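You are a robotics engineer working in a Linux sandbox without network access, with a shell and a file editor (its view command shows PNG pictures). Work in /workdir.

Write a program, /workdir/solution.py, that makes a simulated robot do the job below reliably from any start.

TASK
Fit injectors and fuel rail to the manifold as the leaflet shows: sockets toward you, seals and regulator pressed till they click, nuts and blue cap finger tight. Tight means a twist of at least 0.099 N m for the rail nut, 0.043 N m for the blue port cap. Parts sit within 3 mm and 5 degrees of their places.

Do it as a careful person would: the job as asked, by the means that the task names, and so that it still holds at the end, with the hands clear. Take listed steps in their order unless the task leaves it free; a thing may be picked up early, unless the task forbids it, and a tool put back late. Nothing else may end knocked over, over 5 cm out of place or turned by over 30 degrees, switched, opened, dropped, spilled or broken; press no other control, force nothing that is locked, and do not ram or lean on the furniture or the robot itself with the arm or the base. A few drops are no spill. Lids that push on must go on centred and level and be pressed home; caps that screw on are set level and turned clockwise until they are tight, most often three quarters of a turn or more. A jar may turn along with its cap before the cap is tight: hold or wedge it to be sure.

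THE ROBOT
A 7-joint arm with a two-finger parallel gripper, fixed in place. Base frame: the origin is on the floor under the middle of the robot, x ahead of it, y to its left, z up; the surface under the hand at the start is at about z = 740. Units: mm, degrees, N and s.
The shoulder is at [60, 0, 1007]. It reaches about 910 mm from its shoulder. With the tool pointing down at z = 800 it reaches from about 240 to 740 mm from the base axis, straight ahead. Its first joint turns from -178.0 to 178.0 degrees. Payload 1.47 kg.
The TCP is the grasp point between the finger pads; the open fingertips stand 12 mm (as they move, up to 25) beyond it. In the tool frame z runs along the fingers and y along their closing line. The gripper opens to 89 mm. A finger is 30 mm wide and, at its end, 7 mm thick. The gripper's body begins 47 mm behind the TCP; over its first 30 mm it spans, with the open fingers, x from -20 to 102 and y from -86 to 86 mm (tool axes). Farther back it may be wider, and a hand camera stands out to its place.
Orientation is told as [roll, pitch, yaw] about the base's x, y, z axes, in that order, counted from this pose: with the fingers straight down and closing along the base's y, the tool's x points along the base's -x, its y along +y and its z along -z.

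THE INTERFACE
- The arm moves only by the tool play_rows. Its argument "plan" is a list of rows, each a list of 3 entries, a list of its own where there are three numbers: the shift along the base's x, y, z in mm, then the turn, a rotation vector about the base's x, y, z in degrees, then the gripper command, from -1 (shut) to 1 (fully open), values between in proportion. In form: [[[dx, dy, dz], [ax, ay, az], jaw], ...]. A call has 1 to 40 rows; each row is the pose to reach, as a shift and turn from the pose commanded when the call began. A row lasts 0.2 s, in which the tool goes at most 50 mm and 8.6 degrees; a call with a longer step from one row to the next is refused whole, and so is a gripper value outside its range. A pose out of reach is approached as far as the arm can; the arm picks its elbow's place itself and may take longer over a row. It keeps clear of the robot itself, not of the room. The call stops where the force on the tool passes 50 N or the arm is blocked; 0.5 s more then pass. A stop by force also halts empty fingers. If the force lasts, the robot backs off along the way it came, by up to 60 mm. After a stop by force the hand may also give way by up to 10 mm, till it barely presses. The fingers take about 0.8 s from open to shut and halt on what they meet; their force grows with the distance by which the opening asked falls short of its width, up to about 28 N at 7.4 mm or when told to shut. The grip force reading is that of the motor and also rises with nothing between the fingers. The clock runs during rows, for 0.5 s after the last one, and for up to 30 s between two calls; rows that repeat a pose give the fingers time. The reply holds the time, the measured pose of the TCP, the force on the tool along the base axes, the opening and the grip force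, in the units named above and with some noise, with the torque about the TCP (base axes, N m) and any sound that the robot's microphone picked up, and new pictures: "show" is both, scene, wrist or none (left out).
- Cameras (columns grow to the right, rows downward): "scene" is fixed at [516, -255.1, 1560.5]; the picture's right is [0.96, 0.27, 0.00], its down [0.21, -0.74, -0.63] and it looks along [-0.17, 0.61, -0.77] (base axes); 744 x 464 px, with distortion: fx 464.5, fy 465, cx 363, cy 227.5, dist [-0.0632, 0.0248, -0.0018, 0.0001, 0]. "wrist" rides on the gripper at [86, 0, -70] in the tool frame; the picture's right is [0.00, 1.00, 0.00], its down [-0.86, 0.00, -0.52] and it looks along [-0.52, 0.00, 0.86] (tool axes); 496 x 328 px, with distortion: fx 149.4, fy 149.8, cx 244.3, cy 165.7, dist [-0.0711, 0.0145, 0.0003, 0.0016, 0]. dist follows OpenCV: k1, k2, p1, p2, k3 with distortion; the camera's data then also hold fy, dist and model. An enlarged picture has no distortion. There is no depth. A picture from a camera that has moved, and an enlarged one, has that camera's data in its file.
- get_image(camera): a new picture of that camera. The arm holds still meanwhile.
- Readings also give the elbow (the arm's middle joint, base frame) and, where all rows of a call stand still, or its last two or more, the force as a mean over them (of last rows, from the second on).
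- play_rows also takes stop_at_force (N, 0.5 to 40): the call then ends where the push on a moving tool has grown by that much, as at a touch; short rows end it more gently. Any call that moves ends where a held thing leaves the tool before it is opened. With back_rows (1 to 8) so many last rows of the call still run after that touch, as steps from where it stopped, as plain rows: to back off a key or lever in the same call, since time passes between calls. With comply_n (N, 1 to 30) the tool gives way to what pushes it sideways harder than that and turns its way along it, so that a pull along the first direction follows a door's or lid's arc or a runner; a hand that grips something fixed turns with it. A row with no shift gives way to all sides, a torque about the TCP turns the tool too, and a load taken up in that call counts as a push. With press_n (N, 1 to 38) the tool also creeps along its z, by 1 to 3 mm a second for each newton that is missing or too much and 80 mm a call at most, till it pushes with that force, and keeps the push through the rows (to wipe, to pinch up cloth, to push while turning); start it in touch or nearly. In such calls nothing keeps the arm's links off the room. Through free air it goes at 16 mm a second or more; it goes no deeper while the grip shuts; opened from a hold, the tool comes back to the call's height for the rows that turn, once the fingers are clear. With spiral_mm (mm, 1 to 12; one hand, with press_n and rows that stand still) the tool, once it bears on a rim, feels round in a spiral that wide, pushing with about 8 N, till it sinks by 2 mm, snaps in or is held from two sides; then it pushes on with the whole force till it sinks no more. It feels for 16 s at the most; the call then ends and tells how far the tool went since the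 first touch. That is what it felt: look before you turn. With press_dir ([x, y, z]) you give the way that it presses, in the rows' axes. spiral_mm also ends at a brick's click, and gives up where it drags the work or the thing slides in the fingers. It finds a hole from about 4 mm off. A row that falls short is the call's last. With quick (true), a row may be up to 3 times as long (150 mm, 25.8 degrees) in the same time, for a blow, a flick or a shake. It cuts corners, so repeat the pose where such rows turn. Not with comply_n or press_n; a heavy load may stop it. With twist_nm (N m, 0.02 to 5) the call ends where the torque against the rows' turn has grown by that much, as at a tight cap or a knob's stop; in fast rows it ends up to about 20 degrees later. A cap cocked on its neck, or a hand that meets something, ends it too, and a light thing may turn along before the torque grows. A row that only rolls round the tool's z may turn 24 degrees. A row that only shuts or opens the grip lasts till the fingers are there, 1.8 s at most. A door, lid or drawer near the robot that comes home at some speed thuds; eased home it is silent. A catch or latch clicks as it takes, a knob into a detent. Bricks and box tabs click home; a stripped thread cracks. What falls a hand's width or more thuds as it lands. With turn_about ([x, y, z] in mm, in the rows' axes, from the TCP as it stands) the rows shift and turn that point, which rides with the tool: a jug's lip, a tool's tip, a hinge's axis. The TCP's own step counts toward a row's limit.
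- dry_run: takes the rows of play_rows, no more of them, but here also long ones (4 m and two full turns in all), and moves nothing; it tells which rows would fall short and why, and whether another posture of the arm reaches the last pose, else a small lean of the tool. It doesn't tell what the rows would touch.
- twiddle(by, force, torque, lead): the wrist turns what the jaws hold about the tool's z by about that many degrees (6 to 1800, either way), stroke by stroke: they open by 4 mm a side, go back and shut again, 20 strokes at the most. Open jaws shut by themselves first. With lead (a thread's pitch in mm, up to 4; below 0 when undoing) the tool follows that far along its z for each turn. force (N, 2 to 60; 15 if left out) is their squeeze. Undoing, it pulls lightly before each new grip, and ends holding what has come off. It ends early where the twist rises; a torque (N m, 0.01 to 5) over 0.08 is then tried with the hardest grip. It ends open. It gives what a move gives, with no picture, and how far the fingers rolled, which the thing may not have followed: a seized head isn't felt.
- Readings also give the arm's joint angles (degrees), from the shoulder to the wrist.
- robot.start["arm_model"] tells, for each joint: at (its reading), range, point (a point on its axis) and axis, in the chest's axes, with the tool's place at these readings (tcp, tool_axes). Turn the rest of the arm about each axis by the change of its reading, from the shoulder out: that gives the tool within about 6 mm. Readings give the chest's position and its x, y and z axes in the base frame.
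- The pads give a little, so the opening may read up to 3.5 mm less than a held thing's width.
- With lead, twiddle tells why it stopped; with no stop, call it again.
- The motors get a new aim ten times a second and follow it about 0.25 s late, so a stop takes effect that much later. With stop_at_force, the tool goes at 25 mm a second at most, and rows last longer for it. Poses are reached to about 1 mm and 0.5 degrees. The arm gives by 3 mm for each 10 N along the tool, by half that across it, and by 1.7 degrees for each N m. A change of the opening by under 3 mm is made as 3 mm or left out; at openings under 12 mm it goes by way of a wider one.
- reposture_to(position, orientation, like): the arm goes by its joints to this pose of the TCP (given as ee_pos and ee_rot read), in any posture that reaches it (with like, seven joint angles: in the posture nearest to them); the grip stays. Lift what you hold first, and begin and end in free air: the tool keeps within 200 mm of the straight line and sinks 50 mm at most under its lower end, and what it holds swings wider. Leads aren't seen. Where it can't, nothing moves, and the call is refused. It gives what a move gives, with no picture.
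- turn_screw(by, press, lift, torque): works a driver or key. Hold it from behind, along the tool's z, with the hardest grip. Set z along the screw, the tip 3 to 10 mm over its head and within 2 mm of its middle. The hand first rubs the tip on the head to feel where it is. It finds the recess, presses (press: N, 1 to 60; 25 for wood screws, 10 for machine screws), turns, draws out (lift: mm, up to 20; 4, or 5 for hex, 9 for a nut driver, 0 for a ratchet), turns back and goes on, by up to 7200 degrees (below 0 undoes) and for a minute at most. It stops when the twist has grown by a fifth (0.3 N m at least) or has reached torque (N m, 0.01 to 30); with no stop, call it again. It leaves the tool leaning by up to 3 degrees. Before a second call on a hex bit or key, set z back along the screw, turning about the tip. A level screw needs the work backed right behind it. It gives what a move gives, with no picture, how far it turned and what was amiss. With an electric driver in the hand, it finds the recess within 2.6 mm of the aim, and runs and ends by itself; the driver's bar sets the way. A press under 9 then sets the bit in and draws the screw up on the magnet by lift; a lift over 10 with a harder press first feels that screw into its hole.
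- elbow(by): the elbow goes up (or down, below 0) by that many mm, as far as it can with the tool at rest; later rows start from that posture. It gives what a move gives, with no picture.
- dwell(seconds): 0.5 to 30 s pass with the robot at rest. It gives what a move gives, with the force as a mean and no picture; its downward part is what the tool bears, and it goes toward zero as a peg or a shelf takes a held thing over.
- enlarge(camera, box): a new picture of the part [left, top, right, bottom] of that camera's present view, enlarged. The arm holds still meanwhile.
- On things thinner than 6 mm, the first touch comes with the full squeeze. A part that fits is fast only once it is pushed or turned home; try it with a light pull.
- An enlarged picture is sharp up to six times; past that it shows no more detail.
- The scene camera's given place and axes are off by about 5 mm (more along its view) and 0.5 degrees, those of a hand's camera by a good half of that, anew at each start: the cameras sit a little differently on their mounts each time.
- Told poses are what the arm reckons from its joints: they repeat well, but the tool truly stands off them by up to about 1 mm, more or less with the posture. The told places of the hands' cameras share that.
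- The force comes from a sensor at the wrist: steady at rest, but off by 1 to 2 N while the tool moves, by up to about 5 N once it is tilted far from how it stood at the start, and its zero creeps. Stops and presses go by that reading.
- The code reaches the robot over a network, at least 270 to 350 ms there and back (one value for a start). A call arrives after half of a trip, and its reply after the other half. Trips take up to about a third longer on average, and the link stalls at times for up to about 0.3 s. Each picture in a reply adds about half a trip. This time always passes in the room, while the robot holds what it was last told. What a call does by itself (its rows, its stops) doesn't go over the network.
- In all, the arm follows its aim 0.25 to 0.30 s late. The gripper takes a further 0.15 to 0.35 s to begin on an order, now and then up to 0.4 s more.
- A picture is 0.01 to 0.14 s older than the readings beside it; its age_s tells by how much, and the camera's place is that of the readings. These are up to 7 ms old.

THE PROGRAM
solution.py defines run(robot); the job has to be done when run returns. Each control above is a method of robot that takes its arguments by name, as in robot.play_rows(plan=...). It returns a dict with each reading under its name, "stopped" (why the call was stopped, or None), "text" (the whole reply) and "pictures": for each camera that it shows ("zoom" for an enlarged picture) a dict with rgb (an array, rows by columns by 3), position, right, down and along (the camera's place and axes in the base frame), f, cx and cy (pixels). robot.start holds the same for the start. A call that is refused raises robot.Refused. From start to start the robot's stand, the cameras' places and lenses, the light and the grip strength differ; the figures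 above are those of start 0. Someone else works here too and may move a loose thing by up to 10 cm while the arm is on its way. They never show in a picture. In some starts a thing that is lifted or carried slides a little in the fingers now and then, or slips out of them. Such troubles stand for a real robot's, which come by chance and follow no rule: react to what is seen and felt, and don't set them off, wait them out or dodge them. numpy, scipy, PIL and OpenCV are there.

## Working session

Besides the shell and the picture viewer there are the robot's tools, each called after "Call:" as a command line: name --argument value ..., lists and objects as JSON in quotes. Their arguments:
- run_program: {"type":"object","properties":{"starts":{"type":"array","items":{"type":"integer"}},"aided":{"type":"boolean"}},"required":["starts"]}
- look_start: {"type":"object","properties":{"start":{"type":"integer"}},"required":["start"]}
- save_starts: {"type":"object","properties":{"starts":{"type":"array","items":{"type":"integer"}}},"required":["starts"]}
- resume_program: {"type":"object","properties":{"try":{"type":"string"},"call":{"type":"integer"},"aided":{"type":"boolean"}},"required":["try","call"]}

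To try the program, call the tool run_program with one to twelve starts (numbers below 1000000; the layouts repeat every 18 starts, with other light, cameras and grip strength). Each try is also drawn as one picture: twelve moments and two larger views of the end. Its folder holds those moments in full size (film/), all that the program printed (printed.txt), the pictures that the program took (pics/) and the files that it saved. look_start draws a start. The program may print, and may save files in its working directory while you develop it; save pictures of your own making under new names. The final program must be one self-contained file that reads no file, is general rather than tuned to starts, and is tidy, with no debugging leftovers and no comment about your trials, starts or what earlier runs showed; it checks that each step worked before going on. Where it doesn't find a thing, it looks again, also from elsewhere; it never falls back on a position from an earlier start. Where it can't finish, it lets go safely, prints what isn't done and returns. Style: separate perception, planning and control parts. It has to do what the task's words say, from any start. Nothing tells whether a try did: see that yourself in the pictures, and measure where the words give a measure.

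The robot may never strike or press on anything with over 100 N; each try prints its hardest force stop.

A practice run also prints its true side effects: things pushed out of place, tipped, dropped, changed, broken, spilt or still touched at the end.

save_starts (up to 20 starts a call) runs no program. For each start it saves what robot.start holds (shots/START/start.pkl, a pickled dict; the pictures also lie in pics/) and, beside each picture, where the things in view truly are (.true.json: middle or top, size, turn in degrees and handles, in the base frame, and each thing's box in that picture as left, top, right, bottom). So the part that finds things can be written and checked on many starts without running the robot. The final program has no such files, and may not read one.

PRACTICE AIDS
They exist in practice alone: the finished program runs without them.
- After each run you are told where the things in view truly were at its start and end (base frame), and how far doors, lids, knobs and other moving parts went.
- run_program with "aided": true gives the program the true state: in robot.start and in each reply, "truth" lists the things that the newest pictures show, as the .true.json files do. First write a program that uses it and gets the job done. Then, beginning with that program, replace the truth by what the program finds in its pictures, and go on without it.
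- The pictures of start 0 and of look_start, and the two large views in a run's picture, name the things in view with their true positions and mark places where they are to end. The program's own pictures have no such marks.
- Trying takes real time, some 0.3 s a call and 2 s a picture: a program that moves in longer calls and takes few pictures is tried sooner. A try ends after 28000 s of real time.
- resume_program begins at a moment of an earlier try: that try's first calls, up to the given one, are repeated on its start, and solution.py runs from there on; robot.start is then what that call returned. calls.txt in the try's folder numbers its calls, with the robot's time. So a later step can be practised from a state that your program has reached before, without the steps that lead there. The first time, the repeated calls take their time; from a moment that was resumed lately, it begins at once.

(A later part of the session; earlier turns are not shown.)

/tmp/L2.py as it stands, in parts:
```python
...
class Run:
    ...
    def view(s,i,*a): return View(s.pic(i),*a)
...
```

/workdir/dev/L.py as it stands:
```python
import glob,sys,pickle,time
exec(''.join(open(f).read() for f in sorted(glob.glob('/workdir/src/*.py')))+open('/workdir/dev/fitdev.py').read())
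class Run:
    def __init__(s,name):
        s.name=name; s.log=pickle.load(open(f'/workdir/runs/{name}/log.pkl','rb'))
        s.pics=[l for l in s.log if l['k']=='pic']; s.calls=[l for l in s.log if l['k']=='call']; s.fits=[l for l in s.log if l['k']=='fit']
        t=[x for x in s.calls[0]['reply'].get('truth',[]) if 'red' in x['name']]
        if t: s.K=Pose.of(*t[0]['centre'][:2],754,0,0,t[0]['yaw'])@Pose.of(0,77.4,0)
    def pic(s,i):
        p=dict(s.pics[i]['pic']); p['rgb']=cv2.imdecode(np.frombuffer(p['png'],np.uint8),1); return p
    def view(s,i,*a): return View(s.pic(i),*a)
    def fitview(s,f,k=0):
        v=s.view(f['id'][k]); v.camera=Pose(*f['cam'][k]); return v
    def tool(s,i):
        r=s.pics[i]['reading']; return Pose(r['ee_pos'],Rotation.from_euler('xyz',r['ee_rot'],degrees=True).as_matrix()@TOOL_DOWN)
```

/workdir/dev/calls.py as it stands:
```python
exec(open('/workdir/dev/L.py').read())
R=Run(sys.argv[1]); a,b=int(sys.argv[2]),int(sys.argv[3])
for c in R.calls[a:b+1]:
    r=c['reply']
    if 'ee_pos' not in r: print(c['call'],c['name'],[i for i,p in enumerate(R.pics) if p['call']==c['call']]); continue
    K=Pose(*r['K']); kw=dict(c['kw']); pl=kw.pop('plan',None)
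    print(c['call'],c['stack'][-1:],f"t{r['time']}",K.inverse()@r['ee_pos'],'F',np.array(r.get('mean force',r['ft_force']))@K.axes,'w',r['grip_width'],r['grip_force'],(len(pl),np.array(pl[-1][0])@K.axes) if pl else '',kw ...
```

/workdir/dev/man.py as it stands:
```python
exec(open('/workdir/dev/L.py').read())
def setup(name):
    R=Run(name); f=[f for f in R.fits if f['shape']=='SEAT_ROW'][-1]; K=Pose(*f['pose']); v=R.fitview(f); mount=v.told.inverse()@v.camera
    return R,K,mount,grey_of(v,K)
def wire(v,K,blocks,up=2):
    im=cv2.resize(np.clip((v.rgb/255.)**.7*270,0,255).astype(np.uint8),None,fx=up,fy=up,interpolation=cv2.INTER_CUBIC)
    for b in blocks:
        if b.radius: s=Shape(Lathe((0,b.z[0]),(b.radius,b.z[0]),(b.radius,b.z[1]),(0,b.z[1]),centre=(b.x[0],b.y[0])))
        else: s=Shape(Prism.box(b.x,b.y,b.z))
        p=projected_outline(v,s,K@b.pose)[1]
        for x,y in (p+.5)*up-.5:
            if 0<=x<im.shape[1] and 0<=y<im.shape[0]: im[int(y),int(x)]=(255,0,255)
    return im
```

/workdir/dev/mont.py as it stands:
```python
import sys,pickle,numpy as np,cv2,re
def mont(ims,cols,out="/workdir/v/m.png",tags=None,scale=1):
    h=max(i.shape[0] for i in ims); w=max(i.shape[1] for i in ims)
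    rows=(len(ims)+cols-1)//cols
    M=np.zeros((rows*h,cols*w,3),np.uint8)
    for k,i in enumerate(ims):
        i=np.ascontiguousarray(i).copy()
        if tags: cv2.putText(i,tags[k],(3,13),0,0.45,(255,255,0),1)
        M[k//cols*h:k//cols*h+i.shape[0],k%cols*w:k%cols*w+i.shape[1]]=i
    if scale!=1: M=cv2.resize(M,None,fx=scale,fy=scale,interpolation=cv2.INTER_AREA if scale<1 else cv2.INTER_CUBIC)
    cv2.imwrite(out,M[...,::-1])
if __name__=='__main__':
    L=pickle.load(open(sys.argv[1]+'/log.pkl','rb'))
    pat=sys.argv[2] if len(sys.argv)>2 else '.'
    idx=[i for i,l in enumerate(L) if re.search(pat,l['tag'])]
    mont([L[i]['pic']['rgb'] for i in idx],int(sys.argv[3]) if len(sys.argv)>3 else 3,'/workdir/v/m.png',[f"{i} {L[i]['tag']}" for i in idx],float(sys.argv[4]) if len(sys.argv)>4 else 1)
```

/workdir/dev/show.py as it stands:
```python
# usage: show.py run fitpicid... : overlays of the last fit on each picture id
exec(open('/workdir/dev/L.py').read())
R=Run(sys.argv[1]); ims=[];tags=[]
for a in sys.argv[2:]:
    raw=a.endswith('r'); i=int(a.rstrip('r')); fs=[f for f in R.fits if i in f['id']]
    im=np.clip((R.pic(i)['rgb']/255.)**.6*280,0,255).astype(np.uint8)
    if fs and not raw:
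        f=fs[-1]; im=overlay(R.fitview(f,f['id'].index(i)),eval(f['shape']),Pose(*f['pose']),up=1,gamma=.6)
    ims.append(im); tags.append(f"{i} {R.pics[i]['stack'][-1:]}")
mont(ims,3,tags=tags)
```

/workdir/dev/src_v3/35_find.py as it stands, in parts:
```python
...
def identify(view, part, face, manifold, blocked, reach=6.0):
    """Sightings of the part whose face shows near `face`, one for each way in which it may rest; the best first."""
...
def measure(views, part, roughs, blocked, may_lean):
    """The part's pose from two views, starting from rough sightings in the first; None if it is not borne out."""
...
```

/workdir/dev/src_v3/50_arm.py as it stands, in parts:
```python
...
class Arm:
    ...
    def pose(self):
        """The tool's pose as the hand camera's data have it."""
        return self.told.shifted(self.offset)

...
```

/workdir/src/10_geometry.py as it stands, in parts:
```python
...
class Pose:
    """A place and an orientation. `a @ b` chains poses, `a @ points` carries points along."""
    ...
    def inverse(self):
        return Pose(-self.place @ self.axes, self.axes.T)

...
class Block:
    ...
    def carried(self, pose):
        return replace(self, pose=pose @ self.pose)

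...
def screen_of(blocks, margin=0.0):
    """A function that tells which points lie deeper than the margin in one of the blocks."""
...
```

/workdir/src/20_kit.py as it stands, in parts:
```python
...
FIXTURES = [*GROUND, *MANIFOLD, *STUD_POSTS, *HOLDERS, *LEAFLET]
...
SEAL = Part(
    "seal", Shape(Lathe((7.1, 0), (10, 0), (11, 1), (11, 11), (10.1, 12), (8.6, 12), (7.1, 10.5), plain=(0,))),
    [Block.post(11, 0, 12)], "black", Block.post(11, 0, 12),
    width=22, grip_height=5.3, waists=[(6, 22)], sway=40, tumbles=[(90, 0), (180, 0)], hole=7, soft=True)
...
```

```bash
cd /workdir && head -40 runs/020_start18/trace.txt | cut -c1-220; cat dev/fitdev.py; grep -n "sea" runs/023_start2/trace.txt | cut -c1-230 | head -60
```

```text
[4 8s] find_manifold () -> S(P[0. 0. 0.]h0.0l0.0,0.91,#2)
[30 54s] calibrate () -> (12,[-0.03  1.45 -3.28])
[36 86s] survey () -> (raiP[ -0.11 -91.2    0.  ]h-0.0l0.0,regP[262.26  74.71   0.  ]h-0.0l0.0,spaP[205.04  49.6    0.  ]h-0.0l0.0,spaP[204.93  99.58   0.  ]h-0.0l0.0,seaP[-208.03    0.13    0.  ]h-0.0l0.0,seaP[-208.01  
[40 108s] measure_slot (seal 1) -> P[-126.3    -0.06   58.24]h-0.0l0.0
[45 120s]  examine (seaP[-208.01  -49.33    0.  ]h-0.0l0.0,ndarray) -> S(P[-207.37  -50.37   -0.35]h0.0l0.0,0.83,#21)
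[49 132s] pick_up (seal 1) RAISED Mishap the fingers missed the seal
[56 164s]  survey () -> (raiP[ -0.35 -91.07   0.  ]h-0.0l0.0,regP[262.18  74.67   0.  ]h-0.0l0.0,spaP[204.99  49.61   0.  ]h-0.0l0.0,spaP[204.95  99.41   0.  ]h-0.0l0.0,seaP[-207.48   49.23    0.  ]h-0.0l0.0,seaP[-207.59
[56 164s] recover () -> None
[60 185s] measure_slot (seal 1) -> P[-126.07   -0.27   57.91]h-0.0l0.0
[64 194s]  examine (seaP[-207.77  -49.28    0.  ]h-0.0l0.0,ndarray) -> S(P[-207.68  -50.68   -0.33]h0.0l0.0,0.80,#28)
[68 207s] pick_up (seal 1) -> P[-0.27  0.   30.31]h90.0l179.9
[70 212s]   check_load () -> ([ 0.   -0.2   0.24],[-0. -0.  0.],20.30,S(P[-0.27 -0.2  30.55]h90.0l179.9,0.66,#30))
[75 220s]  lower (P[-126.07   -0.27   58.91]h-15.0l0.0,3) -> [-0.14  0.2  -0.09]
[75 220s] set_in (seal 1) -> None
[81 229s]  examine (seaP[-126.07   -0.27   58.91]h-0.0l0.0,ndarray) -> S(P[-126.93    1.27   60.01]h0.1l5.2,0.62,#31)
[81 229s] inspect (seal 1,1) -> ([-0.85  1.55  1.1 ],5.24,0.12,0.62)
[88 244s]  !! play_rows ['heard: snap'] 
[90 247s] press_home (seal 1) -> ([0.52 0.31 0.22],[ 0.32  0.31 -1.28])
[94 255s]  examine (seaP[-126.07   -0.27   57.91]h-0.0l0.0,ndarray) -> S(P[-126.38   -0.16   58.03]h-0.0l0.5,0.67,#33)
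[94 255s] inspect (seal 1,0) -> ([-0.31  0.11  0.11],0.47,-0.00,0.67)
[98 261s] measure_slot (seal 2) -> P[-42.1    0.06  58.26]h-0.0l0.0
[103 274s]  examine (seaP[-207.59   -0.24    0.  ]h-0.0l0.0,ndarray) -> S(P[-207.43   -0.27   -0.55]h0.0l0.0,0.81,#37)
[107 287s] pick_up (seal 2) -> P[ 0.19  0.   30.23]h90.1l179.9
[109 293s]   check_load () -> ([ 0.   -0.04 -0.06],[-0. -0. -0.],22.00,S(P[ 0.19 -0.04 30.17]h90.1l179.9,0.75,#39))
[114 301s]  lower (P[-42.1    0.06  59.26]h15.0l0.0,3) -> [-0.12  0.01 -0.41]
[114 301s] set_in (seal 2) -> None
[120 310s]  examine (seaP[-42.1    0.06  59.26]h-0.0l0.0,ndarray) -> S(P[-42.06   0.25  60.02]h-0.0l0.9,0.60,#40)
[120 310s] inspect (seal 2,1) -> ([0.04 0.19 0.76],0.88,-0.00,0.60)
[126 322s]  !! play_rows ['heard: snap'] 
[128 325s] press_home (seal 2) -> ([ 0.47 -0.12 -0.28],[-0.13 -0.22 -1.28])
[132 331s]  examine (seaP[-42.1    0.06  58.26]h-0.0l0.0,ndarray) -> S(P[-41.99   0.07  58.62]h-0.0l0.1,0.62,#42)
[132 331s] inspect (seal 2,0) -> ([0.11 0.01 0.35],0.13,-0.00,0.62)
[136 337s] measure_slot (seal 3) -> P[41.93  0.08 58.24]h-0.0l0.0
[141 350s]  examine (seaP[-207.48   49.23    0.  ]h-0.0l0.0,ndarray) -> S(P[-207.61   49.5     0.12]h0.0l0.0,0.80,#46)
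[145 362s] pick_up (seal 3) -> P[-0.23  0.   30.66]h90.2l179.9
[147 369s]   check_load () -> ([ 0.   -0.04  0.14],[-0.  0. -0.],22.00,S(P[-0.23 -0.04 30.8 ]h90.2l179.9,0.69,#48))
[153 379s]  lower (P[41.93  0.08 59.24]h-15.0l0.0,3) -> [ 0.45  0.23 -1.02]
[153 379s] set_in (seal 3) -> None
[159 388s]  examine (seaP[41.93  0.08 59.24]h-0.0l0.0,ndarray) -> S(P[41.79  0.26 59.83]h0.0l0.8,0.60,#49)
[159 388s] inspect (seal 3,1) -> ([-0.14  0.17  0.58],0.81,0.00,0.60)
import sys,pickle; sys.path.insert(0,'/workdir/dev')
from mont import mont
import numpy as np
np.set_printoptions(suppress=True,precision=2,linewidth=200)
def load(run): return pickle.load(open(f'/workdir/runs/{run}/log.pkl','rb'))
def overlay(view,shape,pose,up=2,half=None,blocked=None,gamma=.65):
    im=cv2.resize(view.rgb,None,fx=up,fy=up,interpolation=cv2.INTER_CUBIC)
    im=np.clip((im/255.)**gamma*280,0,255).astype(np.uint8)
    pts,px,n=projected_outline(view,shape,pose,blocked)
    if len(px):
        off,ok=nearest_edges(view,px,n,2.0)
        for u,o,k in zip(px,off,ok):
            c=tuple(int(round(x)) for x in (u+.5)*up-.5); cv2.rectangle(im,c,(c[0]+(up>1),c[1]+(up>1)),(0,255,0) if k and abs(o)<1 else (255,0,255),-1)
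        if half:
            u=np.clip((((px.min(0)+px.max(0))/2+.5)*up).astype(int),0,im.shape[1::-1]); im=np.pad(im,((half,half),(half,half),(0,0))); im=im[u[1]:u[1]+2*half,u[0]:u[0]+2*half]
    elif half: im=im[:2*half,:2*half]
    return im
def fit_dims(make,x0,obs,sig=1.0,iters=4,free=(1,1,0,0,0,0)):
    """obs: list of (view,pose); fits dims x with per-view pose freedom (by alternation with joint GN)"""
    x=np.array(x0,float); poses=[p for v,p in obs]; free=np.array(free)>0; nf=free.sum()
    for it in range(iters):
        sh=make(*x); J=[];r=[]
        pert=[make(*(x+0.02*np.eye(len(x))[k])) for k in range(len(x))]
        for i,((v,_),p) in enumerate(zip(obs,poses)):
            eye=p.inverse()@v.camera.place
            pts,px,n=projected_outline(v,sh,p); ins=v.shows(px,4); pts,px,n=pts[ins],px[ins],n[ins]
            off,ok=nearest_edges(v,px,n,3 if it<2 else 2)
            from scipy.spatial import cKDTree
            Jx=[]
            for s2 in pert:
                allp=joined(s2.edges+[c for so in s2.solids for c in so.curves(eye)])[0]
                d,j=cKDTree(allp).query(pts); dd=((v.project(p@allp[j])-px)*n).sum(1)/0.02; dd[d>0.1]=0; Jx.append(dd)
            Jp=np.zeros((len(pts),nf*len(obs)))
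            for a,k in enumerate(np.where(free)[0]): Jp[:,nf*i+a]=((v.project(p@Pose.of(*0.01*np.eye(6)[k])@pts)-px)*n).sum(1)/0.01
            J.append(np.c_[np.array(Jx).T,Jp][ok]); r.append(off[ok])
        J=np.concatenate(J); r=np.concatenate(r); d=np.zeros(J.shape[1])
        for _ in range(8):
            w=1/(1+((r-J@d)/0.6)**2); d=np.linalg.solve(J.T@(J*w[:,None])+np.eye(len(d))*2/sig**2,J.T@(w*r))
        x=x+d[:len(x)]
        for i in range(len(obs)):
            e=np.zeros(6); e[free]=d[len(x)+nf*i:len(x)+nf*(i+1)]; poses[i]=poses[i]@Pose.of(*e)
    print('dims',x.round(2).tolist(),'res',np.median(abs(r)).round(2),len(r)); return x,poses
3:[35 123s]  survey () -> None rai[ 0 -91 23] reg[262 75 24] spa[205 49 15] spa[205 99 15] sea[-206  50  6] sea[-206 -50  6] sea[-206  0  6] inj[-264 -50  34] sea[-207 100  6] inj[-264 100  34] inj[-264  0  34] nut[207  0  6] inj[
5:[39 159s] measure_slot (seal 1) -> P[-126.42   -0.13   57.89]h0.0l0.0 
6:[44 170s]   examine (seaP[-206.33  -49.87    0.  ]h0.0l0.0,ndarray) -> seaP[-207.59  -50.34   -0.24]h0.0l0.0 
7:[44 170s]  track_down (seaP[-207.59  -50.34   -0.24]h0.0l0.0,G(p0,w22/34)) -> None 
8:[48 181s]  grasp (seaP[-207.59  -50.34   -0.24]h0.0l0.0,G(p0,w22/34),P[-207.59  -50.34   -0.24]h0.0l0.0) -> None seaP[ 0.18 -0.02 30.64]h164.9l179.6 w17.1 f3.7 J[ 46  24   9 115  -5  41 -46]
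9:[48 181s] pick_up (seal 1) -> None 
10:[50 188s]   still_holds () -> True seaP[ 0.18  0.39 31.64]h164.9l179.6 w21.3 f10.4 J[ 50  21  -6 108   2  51  29]
12:[55 196s] set_in (seal 1) -> None 
13:[61 204s]  examine (seaP[-126.42   -0.13   58.89]h0.0l0.0,ndarray) -> seaP[-126.31    0.25   58.94]h0.0l0.0 
14:[61 204s] inspect (seal 1) -> None 
16:[69 222s] press_home (seal 1) -> None 
17:[73 230s] measure_slot (seal 2) -> P[-42.65  -0.11  57.76]h0.0l0.0 
18:[78 241s]   examine (seaP[-206.29   -0.11    0.  ]h0.0l0.0,ndarray) -> seaP[-207.38   -0.41   -0.58]h0.0l0.0 
19:[78 241s]  track_down (seaP[-207.38   -0.41   -0.58]h0.0l0.0,G(p0,w22/34)) -> None 
20:[82 253s]  grasp (seaP[-207.38   -0.41   -0.58]h0.0l0.0,G(p0,w22/34),P[-207.38   -0.41   -0.58]h0.0l0.0) -> None seaP[ 0.52  0.   30.52]h180.0l179.9 w18.6 f2.3 J[ 43  31  10 103  -7  47 -62]
21:[82 253s] pick_up (seal 2) -> None 
22:[84 259s]   still_holds () -> True seaP[ 0.52  0.43 30.82]h180.0l179.9 w22.0 f13.7 J[ 40  18  -4 112   2  50 -10]
24:[89 267s] set_in (seal 2) -> None 
25:[95 276s]  examine (seaP[-42.65  -0.11  58.76]h0.0l0.0,ndarray) -> seaP[-42.58  -0.08  59.08]h0.0l0.0 
26:[95 276s] inspect (seal 2) -> None 
28:[104 292s] press_home (seal 2) -> None 
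29:[108 297s] measure_slot (seal 3) -> P[41.4  -0.01 58.48]h0.0l0.0 
30:[113 309s]   examine (seaP[-206.16   49.54    0.  ]h0.0l0.0,ndarray) -> seaP[-207.63   49.65   -0.3 ]h0.0l0.0 
31:[113 309s]  track_down (seaP[-207.63   49.65   -0.3 ]h0.0l0.0,G(p0,w22/34)) -> None 
32:[117 320s]  grasp (seaP[-207.63   49.65   -0.3 ]h0.0l0.0,G(p0,w22/34),P[-207.63   49.65   -0.3 ]h0.0l0.0) -> None seaP[ 0.03  0.01 30.45]h180.0l179.9 w18.6 f2.3 J[ 42  40  10  89  -8  52 -64]
33:[117 320s] pick_up (seal 3) -> None 
34:[119 327s]   still_holds () -> True seaP[ 0.03  0.01 31.86]h180.0l179.9 w21.3 f6.8 J[ 36  18 -10 112   4  50   9]
36:[125 337s] set_in (seal 3) -> None 
37:[131 345s]  examine (seaP[41.4  -0.01 59.48]h0.0l0.0,ndarray) -> seaP[41.4  -0.14 59.06]h0.0l0.0 
38:[131 345s] inspect (seal 3) -> None 
40:[140 362s] press_home (seal 3) -> None 
41:[144 369s] measure_slot (seal 4) -> P[125.41  -0.27  57.6 ]h0.0l0.0 
42:[149 381s]   examine (seaP[-207.1   100.05    0.  ]h0.0l0.0,ndarray) -> seaP[-207.67   99.93   -0.15]h0.0l0.0 
43:[149 381s]  track_down (seaP[-207.67   99.93   -0.15]h0.0l0.0,G(p0,w22/34)) -> None 
44:[153 393s]  grasp (seaP[-207.67   99.93   -0.15]h0.0l0.0,G(p0,w22/34),P[-207.67   99.93   -0.15]h0.0l0.0) -> None seaP[-0.17 -0.03 30.3 ]h-179.8l179.6 w18.6 f2.2 J[ 43  49   8  72  -7  59 -66]
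45:[153 393s] pick_up (seal 4) -> None 
46:[155 398s]   DROPPED seal P[-155.18   83.2   143.31]h168.4l179.9
48:[155 398s] set_in (seal 4) RAISED Mishap a move was stopped: dev drop
49:[156 398s]  still_holds () -> False seaP[-0.17 -0.03 30.3 ]h-179.8l179.6 w17.5 f0.0 J[ 36  28   5  85  -3  66 -54]
52:[163 472s] survey () -> None rai[ 0 -91 23] reg[262 75 24] spa[205 50 15] spa[205 99 15] inj[-264 -50  34] inj[-264 101  34] inj[-264  1  34] inj[-264  51  34] nut[-25 -11 46]l90 nut[207  0  6] blu[258 -15  8] sea[-208 111  11]
53:[167 509s] measure_slot (seal 4) -> P[125.41  -0.05  57.96]h0.0l0.0 
54:[172 520s]   examine (seaP[-204.89  105.8    11.  ]h124.0l90.0,ndarray) -> seaP[-211.95  115.31   10.47]h-55.8l90.0 
55:[172 520s]  track_down (seaP[-211.95  115.31   10.47]h-55.8l90.0,None) -> None 
56:[176 534s]   grasp (seaP[-211.95  115.31   10.47]h-55.8l90.0,G(p20,w22/34),P[256.63 -85.17   6.99]h-120.0l33.0) -> None seaP[ 5.57 -0.02 24.83]h180.0l109.8 w18.6 f2.2 J[ 37  39  11  98  -3  25 -15]
57:[178 540s]     still_holds () -> True seaP[ 7.75  0.24 23.19]h180.0l109.8 w18.6 f1.8 J[  4  52  -7  66   5 100  -2]
60:[185 556s]  rescue (seaP[-211.95  115.31   10.47]h-55.8l90.0) -> None 
61:[189 564s]   examine (seaP[256.88 -83.88   5.98]h-120.0l33.0,ndarray) -> seaP[256.03 -85.14  -0.35]h-120.0l0.0 
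62:[189 564s]  track_down (seaP[256.03 -85.14  -0.35]h-120.0l0.0,None) -> None 
63:[193 576s]  grasp (seaP[256.03 -85.14  -0.35]h-120.0l0.0,G(p0,w22/34),P[256.03 -85.14  -0.35]h-120.0l0.0) -> None seaP[ 0.33 -0.02 30.45]h-179.9l179.8 w18.2 f2.5 J[  6  20  -6 121   3  40   0]
64:[193 576s] pick_up (seal 4) -> None 
65:[195 579s]   still_holds () -> True seaP[ 0.33  0.93 30.  ]h-179.9l179.8 w18.2 f1.9 J[ 13  19   5 110  -2  51 -25]
67:[200 589s] set_in (seal 4) -> None 
68:[206 597s]  examine (seaP[125.41  -0.05  58.96]h0.0l0.0,ndarray) -> seaP[125.24  -0.14  62.33]h0.0l0.0 
69:[210 605s]  examine (seaP[125.41  -0.05  58.96]h0.0l0.0,ndarray) -> seaP[125.18  -0.61  57.64]h0.0l0.0 
70:[210 605s] inspect (seal 4) -> None 
71:[225 632s] press_home (seal 4) RAISED Mishap seal 4 does not click
73:[232 705s] survey () -> None sea[125  0 65] rai[ 0 -91 23] reg[262 75 24] spa[204 50 15] spa[205 100 15] inj[-265 -50  34] inj[-264 101  34] inj[-265  0  34] nut[207  0  6] blu[257 -15  8] inj[-265  51  34] nut[-25 -8 47]l90
74:[236 743s]  examine (seaP[125.41  -0.05  58.96]h0.0l0.0,ndarray) -> seaP[125.26   0.37  59.17]h0.0l0.0 
75:[236 743s] track_down (seaP[125.26   0.37  59.17]h0.0l0.0) -> None 
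76:[241 764s]  grasp (seaP[125.26   0.37  59.17]h0.0l0.0,G(p0,w22/34),P[255. -88.   1.]h60.0l0.0) -> None seaP[-0.55 -0.01 28.13]h0.2l179.9 w22.0 f13.4 J[ 20  20  -3 110   1  50  78]
```

```bash
cd /workdir && cat > dev/t13.py <<'E'
# upright vs inverted evidence for seals
exec(open('/workdir/dev/man.py').read())
def test(R,K,mount,grey,ids,place,tag):
    blocked=screen_of([b.carried(K) for b in FIXTURES],1.5); vs=[R.view(i,mount,grey) for i in ids]
    ss=identify(vs[0],SEAL,K@Pose(place+(0,0,12)),K,blocked,6); out={}
    for s in ss:
        l=round(s.pose.lean)
        if l==90: continue
        f=measure(vs,SEAL,[s],blocked,False)
        out[l]=(s.evidence,f.evidence if f else 0,f.support if f else 0)
    print(tag,ids,' '.join(f'l{l}: one {a:.0f} two {b:.0f} ({c:.2f})' for l,(a,b,c) in sorted(out.items())),'| ratio %.2f %.2f'%(out[180][0]/out[0][0],out[180][1]/max(out[0][1],1)) if len(out)==2 else '',flush=True)
    return vs
for n in sys.argv[1:]:
    R,K,mount,grey=setup(n); seen=set()
    for f in R.fits:
        if f['shape']=='SEAL.shape' and len(f['id'])==2 and 'examine' in f['stack'] and 'inspect' not in f['stack'] and f['id'][0] not in seen:
            p=K.inverse()@f['pose'][0]
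            if p[2]<20: seen.add(f['id'][0]); test(R,K,mount,grey,f['id'],p*(1,1,0),n+str(p.round()))
E
(python dev/t13.py 020_start{18,19,20,21,22} > /tmp/a.txt &  python dev/t13.py 020_start{23,24,25,26,27} > /tmp/b.txt; wait); cat /tmp/a.txt /tmp/b.txt; python dev/t13.py 023_start{2,7,9}
```

```text
020_start18[-207.  -50.   -0.] [21, 22] l0: one 189 two 372 (0.83) l180: one 149 two 239 (0.67) | ratio 0.79 0.64
020_start18[-208.  -51.   -0.] [28, 29] l0: one 183 two 349 (0.80) l180: one 132 two 194 (0.60) | ratio 0.72 0.56
020_start18[-207.   -0.   -1.] [37, 38] l0: one 195 two 355 (0.81) l180: one 155 two 211 (0.63) | ratio 0.80 0.59
020_start18[-208.   49.    0.] [46, 47] l0: one 186 two 348 (0.80) l180: one 151 two 238 (0.67) | ratio 0.81 0.68
020_start18[-208.  100.    0.] [55, 56] l0: one 176 two 359 (0.81) l180: one 149 two 252 (0.69) | ratio 0.85 0.70
020_start19[-207.  -50.    1.] [21, 22] l0: one 179 two 399 (0.87) l180: one 165 two 282 (0.74) | ratio 0.92 0.71
020_start19[-207.    0.   -0.] [30, 31] l0: one 193 two 390 (0.86) l180: one 159 two 225 (0.65) | ratio 0.82 0.58
020_start19[-207.   50.   -0.] [39, 40] l0: one 189 two 345 (0.79) l180: one 153 two 226 (0.65) | ratio 0.81 0.66
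020_start19[-207.  100.    0.] [48, 49] l0: one 181 two 383 (0.85) l180: one 159 two 273 (0.73) | ratio 0.88 0.71
020_start20[-207.  -50.    0.] [21, 22] l0: one 190 two 369 (0.83) l180: one 174 two 264 (0.71) | ratio 0.92 0.72
020_start20[-207.   -0.   -0.] [30, 31] l0: one 192 two 394 (0.87) l180: one 169 two 274 (0.73) | ratio 0.88 0.70
020_start20[-207.   50.   -0.] [39, 40] l0: one 195 two 401 (0.88) l180: one 172 two 284 (0.74) | ratio 0.88 0.71
020_start20[-207.  100.   -0.] [48, 49] l0: one 190 two 397 (0.87) l180: one 170 two 289 (0.75) | ratio 0.89 0.73
020_start21[-207.  -50.   -0.] [20, 21] l0: one 168 two 381 (0.85) l180: one 152 two 258 (0.70) | ratio 0.90 0.68
020_start21[-207.   -0.   -0.] [29, 30] l0: one 175 two 383 (0.85) l180: one 151 two 254 (0.70) | ratio 0.86 0.66
020_start21[-207.   50.   -0.] [38, 39] l0: one 178 two 379 (0.84) l180: one 151 two 249 (0.69) | ratio 0.85 0.66
020_start21[-207.  100.   -0.] [47, 48] l0: one 195 two 401 (0.87) l180: one 188 two 303 (0.77) | ratio 0.97 0.76
020_start22[-207.  -50.    0.] [21, 22] l0: one 171 two 307 (0.74) l180: one 146 two 187 (0.59) | ratio 0.86 0.61
020_start22[-207.   -1.   -0.] [30, 31] l0: one 183 two 388 (0.86) l180: one 151 two 257 (0.70) | ratio 0.82 0.66
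020_start22[-207.   49.    0.] [39, 40] l0: one 183 two 369 (0.83) l180: one 155 two 250 (0.69) | ratio 0.84 0.68
020_start22[-207.   99.    1.] [48, 49] l0: one 167 two 356 (0.81) l180: one 145 two 240 (0.67) | ratio 0.87 0.67
020_start23[-207.  -50.   -0.] [21, 22] l0: one 185 two 349 (0.80) l180: one 145 two 211 (0.63) | ratio 0.78 0.60
020_start23[-207.   -0.   -0.] [28, 29] l0: one 185 two 355 (0.81) l180: one 148 two 196 (0.60) | ratio 0.80 0.55
020_start23[-207.   50.   -0.] [37, 38] l0: one 189 two 390 (0.86) l180: one 152 two 254 (0.70) | ratio 0.80 0.65
020_start23[-207.  100.    0.] [46, 47] l0: one 169 two 372 (0.83) l180: one 149 two 229 (0.66) | ratio 0.88 0.62
020_start24[-207.  -50.   -0.] [20, 21] l0: one 185 two 374 (0.84) l180: one 162 two 240 (0.67) | ratio 0.88 0.64
020_start24[-207.  -50.   -0.] [27, 28] l0: one 189 two 370 (0.83) l180: one 174 two 231 (0.66) | ratio 0.92 0.62
020_start24[-207.   -0.   -0.] [36, 37] l0: one 189 two 387 (0.85) l180: one 29 two 0 (0.00) | ratio 0.15 0.00
020_start24[-207.   49.   -0.] [45, 46] l0: one 186 two 395 (0.87) l180: one 29 two 0 (0.00) | ratio 0.15 0.00
020_start24[-207.  100.    0.] [54, 55] l0: one 194 two 236 (0.60) l180: one 197 two 206 (0.60) | ratio 1.01 0.87
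020_start25[-206.  -50.   -0.] [21, 22] l0: one 183 two 338 (0.78) l180: one 165 two 249 (0.69) | ratio 0.90 0.74
020_start25[-207.   -0.    0.] [30, 31] l0: one 179 two 359 (0.81) l180: one 159 two 260 (0.71) | ratio 0.89 0.72
020_start25[-207.   50.   -1.] [39, 40] l0: one 181 two 348 (0.80) l180: one 165 two 224 (0.65) | ratio 0.91 0.64
020_start25[-207.  100.   -0.] [48, 49] l0: one 169 two 369 (0.83) l180: one 163 two 263 (0.71) | ratio 0.96 0.71
020_start26[-207.  -50.    0.] [21, 22] l0: one 185 two 316 (0.75) l180: one 139 two 197 (0.60) | ratio 0.75 0.62
020_start26[-207.   -0.   -0.] [30, 31] l0: one 181 two 318 (0.75) l180: one 153 two 197 (0.60) | ratio 0.85 0.62
020_start26[-207.   50.   -0.] [39, 40] l0: one 181 two 380 (0.84) l180: one 155 two 253 (0.69) | ratio 0.86 0.67
020_start26[-207.  100.   -1.] [48, 49] l0: one 181 two 386 (0.85) l180: one 151 two 210 (0.62) | ratio 0.83 0.54
020_start27[-206.  -51.   -1.] [20, 21] l0: one 192 two 400 (0.87) l180: one 174 two 257 (0.70) | ratio 0.91 0.64
020_start27[-206.   -1.   -1.] [29, 30] l0: one 193 two 386 (0.85) l180: one 160 two 255 (0.70) | ratio 0.83 0.66
020_start27[-206.   50.   -1.] [38, 39] l0: one 192 two 281 (0.70) l180: one 158 two 173 (0.57) | ratio 0.82 0.62
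020_start27[-206.   99.   -1.] [47, 48] l0: one 186 two 395 (0.87) l180: one 166 two 268 (0.72) | ratio 0.89 0.68
023_start2[-208.  -50.   -0.] [21, 22] l0: one 197 two 223 (0.61) l180: one 169 two 163 (0.55) | ratio 0.86 0.73
023_start2[-207.   -0.   -1.] [28, 29] l0: one 189 two 219 (0.61) l180: one 162 two 172 (0.56) | ratio 0.86 0.78
023_start2[-208.   50.   -0.] [35, 36] l0: one 181 two 387 (0.86) l180: one 165 two 270 (0.72) | ratio 0.91 0.70
023_start2[-208.  100.   -0.] [42, 43] l0: one 176 two 225 (0.62) l180: one 162 two 187 (0.59) | ratio 0.92 0.83
023_start2[-212.  115.   10.] [50, 51] l0: one -43 two 0 (0.00) l180: one -45 two 0 (0.00) | ratio 1.05 0.00
023_start2[256. -85.  -0.] [53, 54] l0: one 104 two 208 (0.59) l180: one 148 two 292 (0.76) | ratio 1.43 1.40
023_start2[255. -88.  -0.] [68, 69] l0: one 90 two 86 (0.41) l180: one 141 two 181 (0.58) | ratio 1.57 2.12
023_start2[ 393. -461.   -3.] [99, 100] l0: one -80 two 0 (0.00) l180: one -74 two 0 (0.00) | ratio 0.92 0.00
023_start2[ 393. -459.   -2.] [101, 102] l0: one -66 two 0 (0.00) l180: one -66 two 0 (0.00) | ratio 1.01 0.00
023_start2[ 392. -441.   -2.] [103, 104] l0: one -70 two 0 (0.00) l180: one -78 two 0 (0.00) | ratio 1.11 0.00
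023_start2[ 191. -456.   -3.] [115, 116] l0: one -44 two 0 (0.00) l180: one -44 two 0 (0.00) | ratio 1.00 0.00
023_start2[-233. -285.   -2.] [127, 128] l0: one -32 two 0 (0.00) l180: one -22 two 0 (0.00) | ratio 0.67 0.00
023_start2[-243. -288.   -2.] [129, 130] l0: one -44 two 0 (0.00) l180: one -34 two 0 (0.00) | ratio 0.79 0.00
023_start2[-236. -287.   -1.] [131, 132] l0: one -9 two 0 (0.00) l180: one -9 two 0 (0.00) | ratio 1.00 0.00
023_start7[-207.  -51.    1.] [22, 23] l0: one 188 two 298 (0.72) l180: one 166 two 205 (0.61) | ratio 0.88 0.69
023_start7[-210.  -50.    0.] [30, 31] l0: one 192 two 335 (0.78) l180: one 135 two 220 (0.64) | ratio 0.70 0.66
023_start7[-207.   -1.   -0.] [37, 38] l0: one 188 two 340 (0.79) l180: one 162 two 254 (0.70) | ratio 0.86 0.75
023_start7[-237.   13.    0.] [45, 46] l0: one 142 two 167 (0.52) l180: one 167 two 244 (0.67) | ratio 1.18 1.46
023_start7[-237.   13.   -0.] [52, 53] l0: one 110 two 203 (0.56) l180: one 170 two 294 (0.73) | ratio 1.55 1.44
023_start7[-237.   12.   -1.] [59, 60] l0: one 99 two 190 (0.56) l180: one 110 two 233 (0.66) | ratio 1.11 1.23
023_start7[-237.   13.   -0.] [66, 67] l0: one 105 two 138 (0.49) l180: one 137 two 209 (0.63) | ratio 1.31 1.51
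023_start7[-237.   12.    0.] [73, 74] l0: one 107 two 132 (0.46) l180: one 167 two 205 (0.60) | ratio 1.57 1.55
023_start7[-237.   12.   -0.] [80, 81] l0: one 88 two 114 (0.45) l180: one 118 two 165 (0.55) | ratio 1.34 1.45
023_start7[-237.   13.    1.] [87, 88] l0: one 112 two 114 (0.46) l180: one 140 two 193 (0.61) | ratio 1.25 1.69
023_start9[-207.  -50.   -0.] [22, 23] l0: one 190 two 403 (0.88) l180: one 153 two 253 (0.69) | ratio 0.81 0.63
023_start9[-207.   -0.   -0.] [29, 30] l0: one 188 two 282 (0.70) l180: one 162 two 187 (0.59) | ratio 0.86 0.66
023_start9[-207.   50.    0.] [36, 37] l0: one 188 two 386 (0.85) l180: one 159 two 253 (0.69) | ratio 0.85 0.66
023_start9[-237.   30.   -0.] [44, 45] l0: one 236 two 365 (0.80) l180: one 210 two 253 (0.68) | ratio 0.89 0.69
023_start9[-237.   30.    0.] [51, 52] l0: one 213 two 340 (0.74) l180: one 165 two 263 (0.68) | ratio 0.77 0.77
023_start9[-237.   30.    0.] [58, 59] l0: one 164 two 344 (0.79) l180: one 1 two 0 (0.00) | ratio 0.00 0.00
023_start9[-237.   30.    0.] [65, 66] l0: one 190 two 296 (0.74) l180: one 172 two 214 (0.65) | ratio 0.90 0.72
023_start9[-237.   30.   -0.] [72, 73] l0: one 210 two 353 (0.76) l180: one 163 two 273 (0.70) | ratio 0.78 0.77
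023_start9[-237.   30.    0.] [79, 80] l0: one 158 two 341 (0.79) l180: one 29 two 0 (0.00) | ratio 0.18 0.00
023_start9[-237.   29.    0.] [86, 87] l0: one 199 two 271 (0.69) l180: one 7 two 189 (0.60) | ratio 0.04 0.70
```

```bash
cd /workdir && python dev/calls.py 020_start18 45 51; grep -n "missed" runs/02[03]_start*/trace.txt | cut -c1-200; sed -n 76,125p runs/023_start2/trace.txt | cut -c1-250; python dev/show.py 023_start2 21 22 21r 22r 28 29
```

```text
45 enlarge [22]
46 ['pick_up'] t124.8 [-207.57  -50.02  104.93] F [ 0.08  0.1  -0.18] w 33.9 0.0 (6, array([ 0.72, -1.27, -0.09]))   
47 ['pick_up'] t128.8 [-207.75  -50.15   30.83] F [ 0.22 -0.01 -0.1 ] w 33.9 0.1 (16, array([ -0.02,   0.04, -74.23])) {'stop_at_force': 5.0}  
48 ['pick_up'] t130.3 [-207.93  -50.05   31.23] F [0.21 0.07 0.14] w 17.5 4.1 (1, array([0., 0., 0.]))   
49 ['pick_up'] t131.8 [-207.93  -50.05   31.23] F [0.2  0.12 0.01] w 34.3 0.0 (1, array([0., 0., 0.]))   
50 ['recover'] t133.9 [-207.7   -49.84  104.73] F [-0.09  0.05 -0.5 ] w 34.3 0.0 (6, array([ 0. ,  0. , 74.2]))   
51 ['survey'] t138.5 [229.85 -60.06 260.23] F [ 0.35  0.09 -0.21] w 34.3 0.1 (18, array([437.38,  -9.64, 155.69]))   
runs/020_start18/trace.txt:6:[49 132s] pick_up (seal 1) RAISED Mishap the fingers missed the seal
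runs/020_start24/trace.txt:6:[47 133s] pick_up (seal 1) RAISED Mishap the fingers missed the seal
runs/020_start26/trace.txt:125:[453 1132s] pick_up (nut 2) RAISED Mishap the fingers missed the nut
runs/023_start2/trace.txt:96:[306 987s]  grasp (seaP[125.68   0.67  58.77]h0.0l0.0,G(p10,w22/34),P[254.74 -88.45   1.96]h-30.0l5.0) RAISED Mishap the fingers missed the seal
runs/023_start2/trace.txt:97:[306 987s] rescue (seaP[125.68   0.67  58.77]h0.0l0.0) RAISED Mishap the fingers missed the seal
runs/023_start2/trace.txt:119:[388 1638s]   grasp (seaP[ 191.08 -455.77   -2.7 ]h16.0l90.8,G(p-10,w22/34),P[208.58 -85.54  16.78]h120.0l151.8) RAISED Mishap the fingers missed the seal
runs/023_start2/trace.txt:120:[388 1638s]  rescue (seaP[ 191.08 -455.77   -2.7 ]h16.0l90.8) RAISED Mishap the fingers missed the seal
runs/023_start2/trace.txt:121:[388 1638s] pick_up (seal 4) RAISED Mishap the fingers missed the seal
[241 764s]  grasp (seaP[125.26   0.37  59.17]h0.0l0.0,G(p0,w22/34),P[255. -88.   1.]h60.0l0.0) -> None seaP[-0.55 -0.01 28.13]h0.2l179.9 w22.0 f13.4 J[ 20  20  -3 110   1  50  78]
[243 769s]    still_holds () -> True seaP[-0.55  0.42 29.02]h0.2l179.9 w22.0 f13.2 J[  2  18  -1 121   1  41   1]
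[248 779s]   lower (P[255. -88.   1.]h60.0l0.0,16.00) -> -1.33 
[250 783s]  put_down () -> None 
[250 783s] rescue (seaP[125.26   0.37  59.17]h0.0l0.0) -> None 
[254 788s] measure_slot (seal 4) -> P[125.27   0.29  58.12]h0.0l0.0 
[258 795s]   examine (seaP[254.96 -87.82  -0.33]h59.8l0.1,ndarray) -> seaP[254.79 -87.99  -0.34]h59.8l0.0 
[258 795s]  track_down (seaP[254.79 -87.99  -0.34]h59.8l0.0,G(p0,w22/34)) -> None 
[262 806s]  grasp (seaP[254.79 -87.99  -0.34]h59.8l0.0,G(p0,w22/34),P[254.79 -87.99  -0.34]h59.8l0.0) -> None seaP[-0.55  0.   30.39]h0.2l179.9 w17.5 f4.1 J[  1  19  -1 122   0  39   2]
[262 806s] pick_up (seal 4) -> None 
[264 810s]   still_holds () -> True seaP[ 0.22  0.54 29.29]h0.2l179.9 w17.5 f3.4 J[  8  20  10 110  -4  51 -24]
[269 819s]  lower (P[125.27   0.29  59.12]h105.0l0.0,3) -> -0.36 
[269 819s] set_in (seal 4) -> None 
[275 828s]  examine (seaP[125.27   0.29  59.12]h0.0l0.0,ndarray) -> seaP[125.58   0.35  59.15]h0.0l0.0 
[275 828s] inspect (seal 4) -> None 
[290 856s] press_home (seal 4) RAISED Mishap seal 4 does not click
[291 857s] empty_hand () -> None 
[297 929s] survey () -> None sea[125  0 65] rai[ 0 -91 23] reg[262 75 24] spa[205 50 15] spa[205 100 15] inj[-264 -50  34] inj[-264 101  34] nut[207  0  6] inj[-265  51  34] inj[-264  1  34] blu[258 -15  8] nut[-25 -7 48]l90
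[301 966s]  examine (seaP[125.27   0.29  59.12]h0.0l0.0,ndarray) -> seaP[125.68   0.67  58.77]h0.0l0.0 
[301 966s] track_down (seaP[125.68   0.67  58.77]h0.0l0.0) -> None 
[306 987s]  grasp (seaP[125.68   0.67  58.77]h0.0l0.0,G(p10,w22/34),P[254.74 -88.45   1.96]h-30.0l5.0) RAISED Mishap the fingers missed the seal
[306 987s] rescue (seaP[125.68   0.67  58.77]h0.0l0.0) RAISED Mishap the fingers missed the seal
[307 989s] empty_hand () -> None 
[313 1060s] survey () -> None rai[ 0 -91 23] reg[262 75 24] spa[205 50 15] spa[205 99 15] inj[-264 -50  34] inj[-264 101  34] inj[-264  51  34] inj[-264  0  34] nut[207  0  6] blu[258 -15  8] nut[-25 -11 46]l90 sea[19 27 55]l90
[317 1097s] measure_slot (seal 4) -> P[125.33   0.39  57.24]h0.0l0.0 
[321 1104s]   examine (seaP[25.18 26.92 55.  ]h179.0l90.0,ndarray) -> None 
[325 1111s]   examine (seaP[25.18 26.92 55.  ]h179.0l90.0,ndarray) -> None 
[329 1120s]   examine (seaP[25.18 26.92 55.  ]h179.0l90.0,ndarray) -> None 
[329 1120s]  track_down (seaP[25.18 26.92 55.  ]h179.0l90.0,None) RAISED Mishap the seal is not where it was seen
[329 1120s] pick_up (seal 4) RAISED Mishap the seal is not where it was seen
[330 1122s] empty_hand () -> None 
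[344 1302s] survey () -> None rai[ 0 -91 23] reg[262 75 24] spa[205 50 15] spa[205 100 15] inj[-264 -50  34] nut[ 174 -377  -7]l90 nut[-216 -313  -7]l90 inj[-264 101  34] sea[ 391 -446  -3]l90 inj[-264  0  34] blu[258 -15  8] inj[-264  51  34]
[348 1358s] measure_slot (seal 4) -> P[125.53   0.45  57.64]h0.0l0.0 
[352 1367s]   examine (seaP[ 385.49 -446.51   -3.  ]h8.5l90.0,ndarray) -> None 
[356 1374s]   examine (seaP[ 385.49 -446.51   -3.  ]h8.5l90.0,ndarray) -> None 
[360 1386s]   examine (seaP[ 385.49 -446.51   -3.  ]h8.5l90.0,ndarray) -> None 
[360 1386s]  track_down (seaP[ 385.49 -446.51   -3.  ]h8.5l90.0,None) RAISED Mishap the seal is not where it was seen
[360 1386s] pick_up (seal 4) RAISED Mishap the seal is not where it was seen
[361 1388s] empty_hand () -> None 
[375 1560s] survey () -> None rai[ 0 -91 23] reg[261 75 24] spa[204 50 15] spa[204 100 15] inj[-264 -50  34] inj[-264 101  34] nut[-212 -313  -7]l90 nut[ 51 -343  -7]l90 inj[-264  1  34] inj[-264  51  34] blu[257 -15  8] sea[ 174 -449  -3]l90
[379 1609s] measure_slot (seal 4) -> P[125.56   0.31  57.95]h0.0l0.0 
[384 1620s]   examine (seaP[ 168.47 -451.38   -3.  ]h21.7l90.0,ndarray) -> seaP[ 191.08 -455.77   -2.7 ]h16.0l90.8 
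[384 1620s]  track_down (seaP[ 191.08 -455.77   -2.7 ]h16.0l90.8,None) -> None 
[388 1638s]   grasp (seaP[ 191.08 -455.77   -2.7 ]h16.0l90.8,G(p-10,w22/34),P[208.58 -85.54  16.78]h120.0l151.8) RAISED Mishap the fingers missed the seal
[388 1638s]  rescue (seaP[ 191.08 -455.77   -2.7 ]h16.0l90.8) RAISED Mishap the fingers missed the seal
[388 1638s] pick_up (seal 4) RAISED Mishap the fingers missed the seal
[389 1640s] empty_hand () -> None 
[403 1815s] survey () -> None rai[ 0 -91 23] reg[262 75 24] spa[205 50 15] spa[204 100 15] nut[ 175 -379  -7]l90 inj[-264 -50  34] inj[-264 101  34] nut[ 182 -361  -7]l90 inj[-264  0  34] inj[-264  50  34] blu[258 -15  8] sea[-242 -273  -3]l90
[407 1872s] measure_slot (seal 4) -> P[125.56   0.33  57.74]h0.0l0.0 
[411 1880s]   examine (seaP[-247.6 -275.1   -3. ]h19.2l90.0,ndarray) -> None 
```

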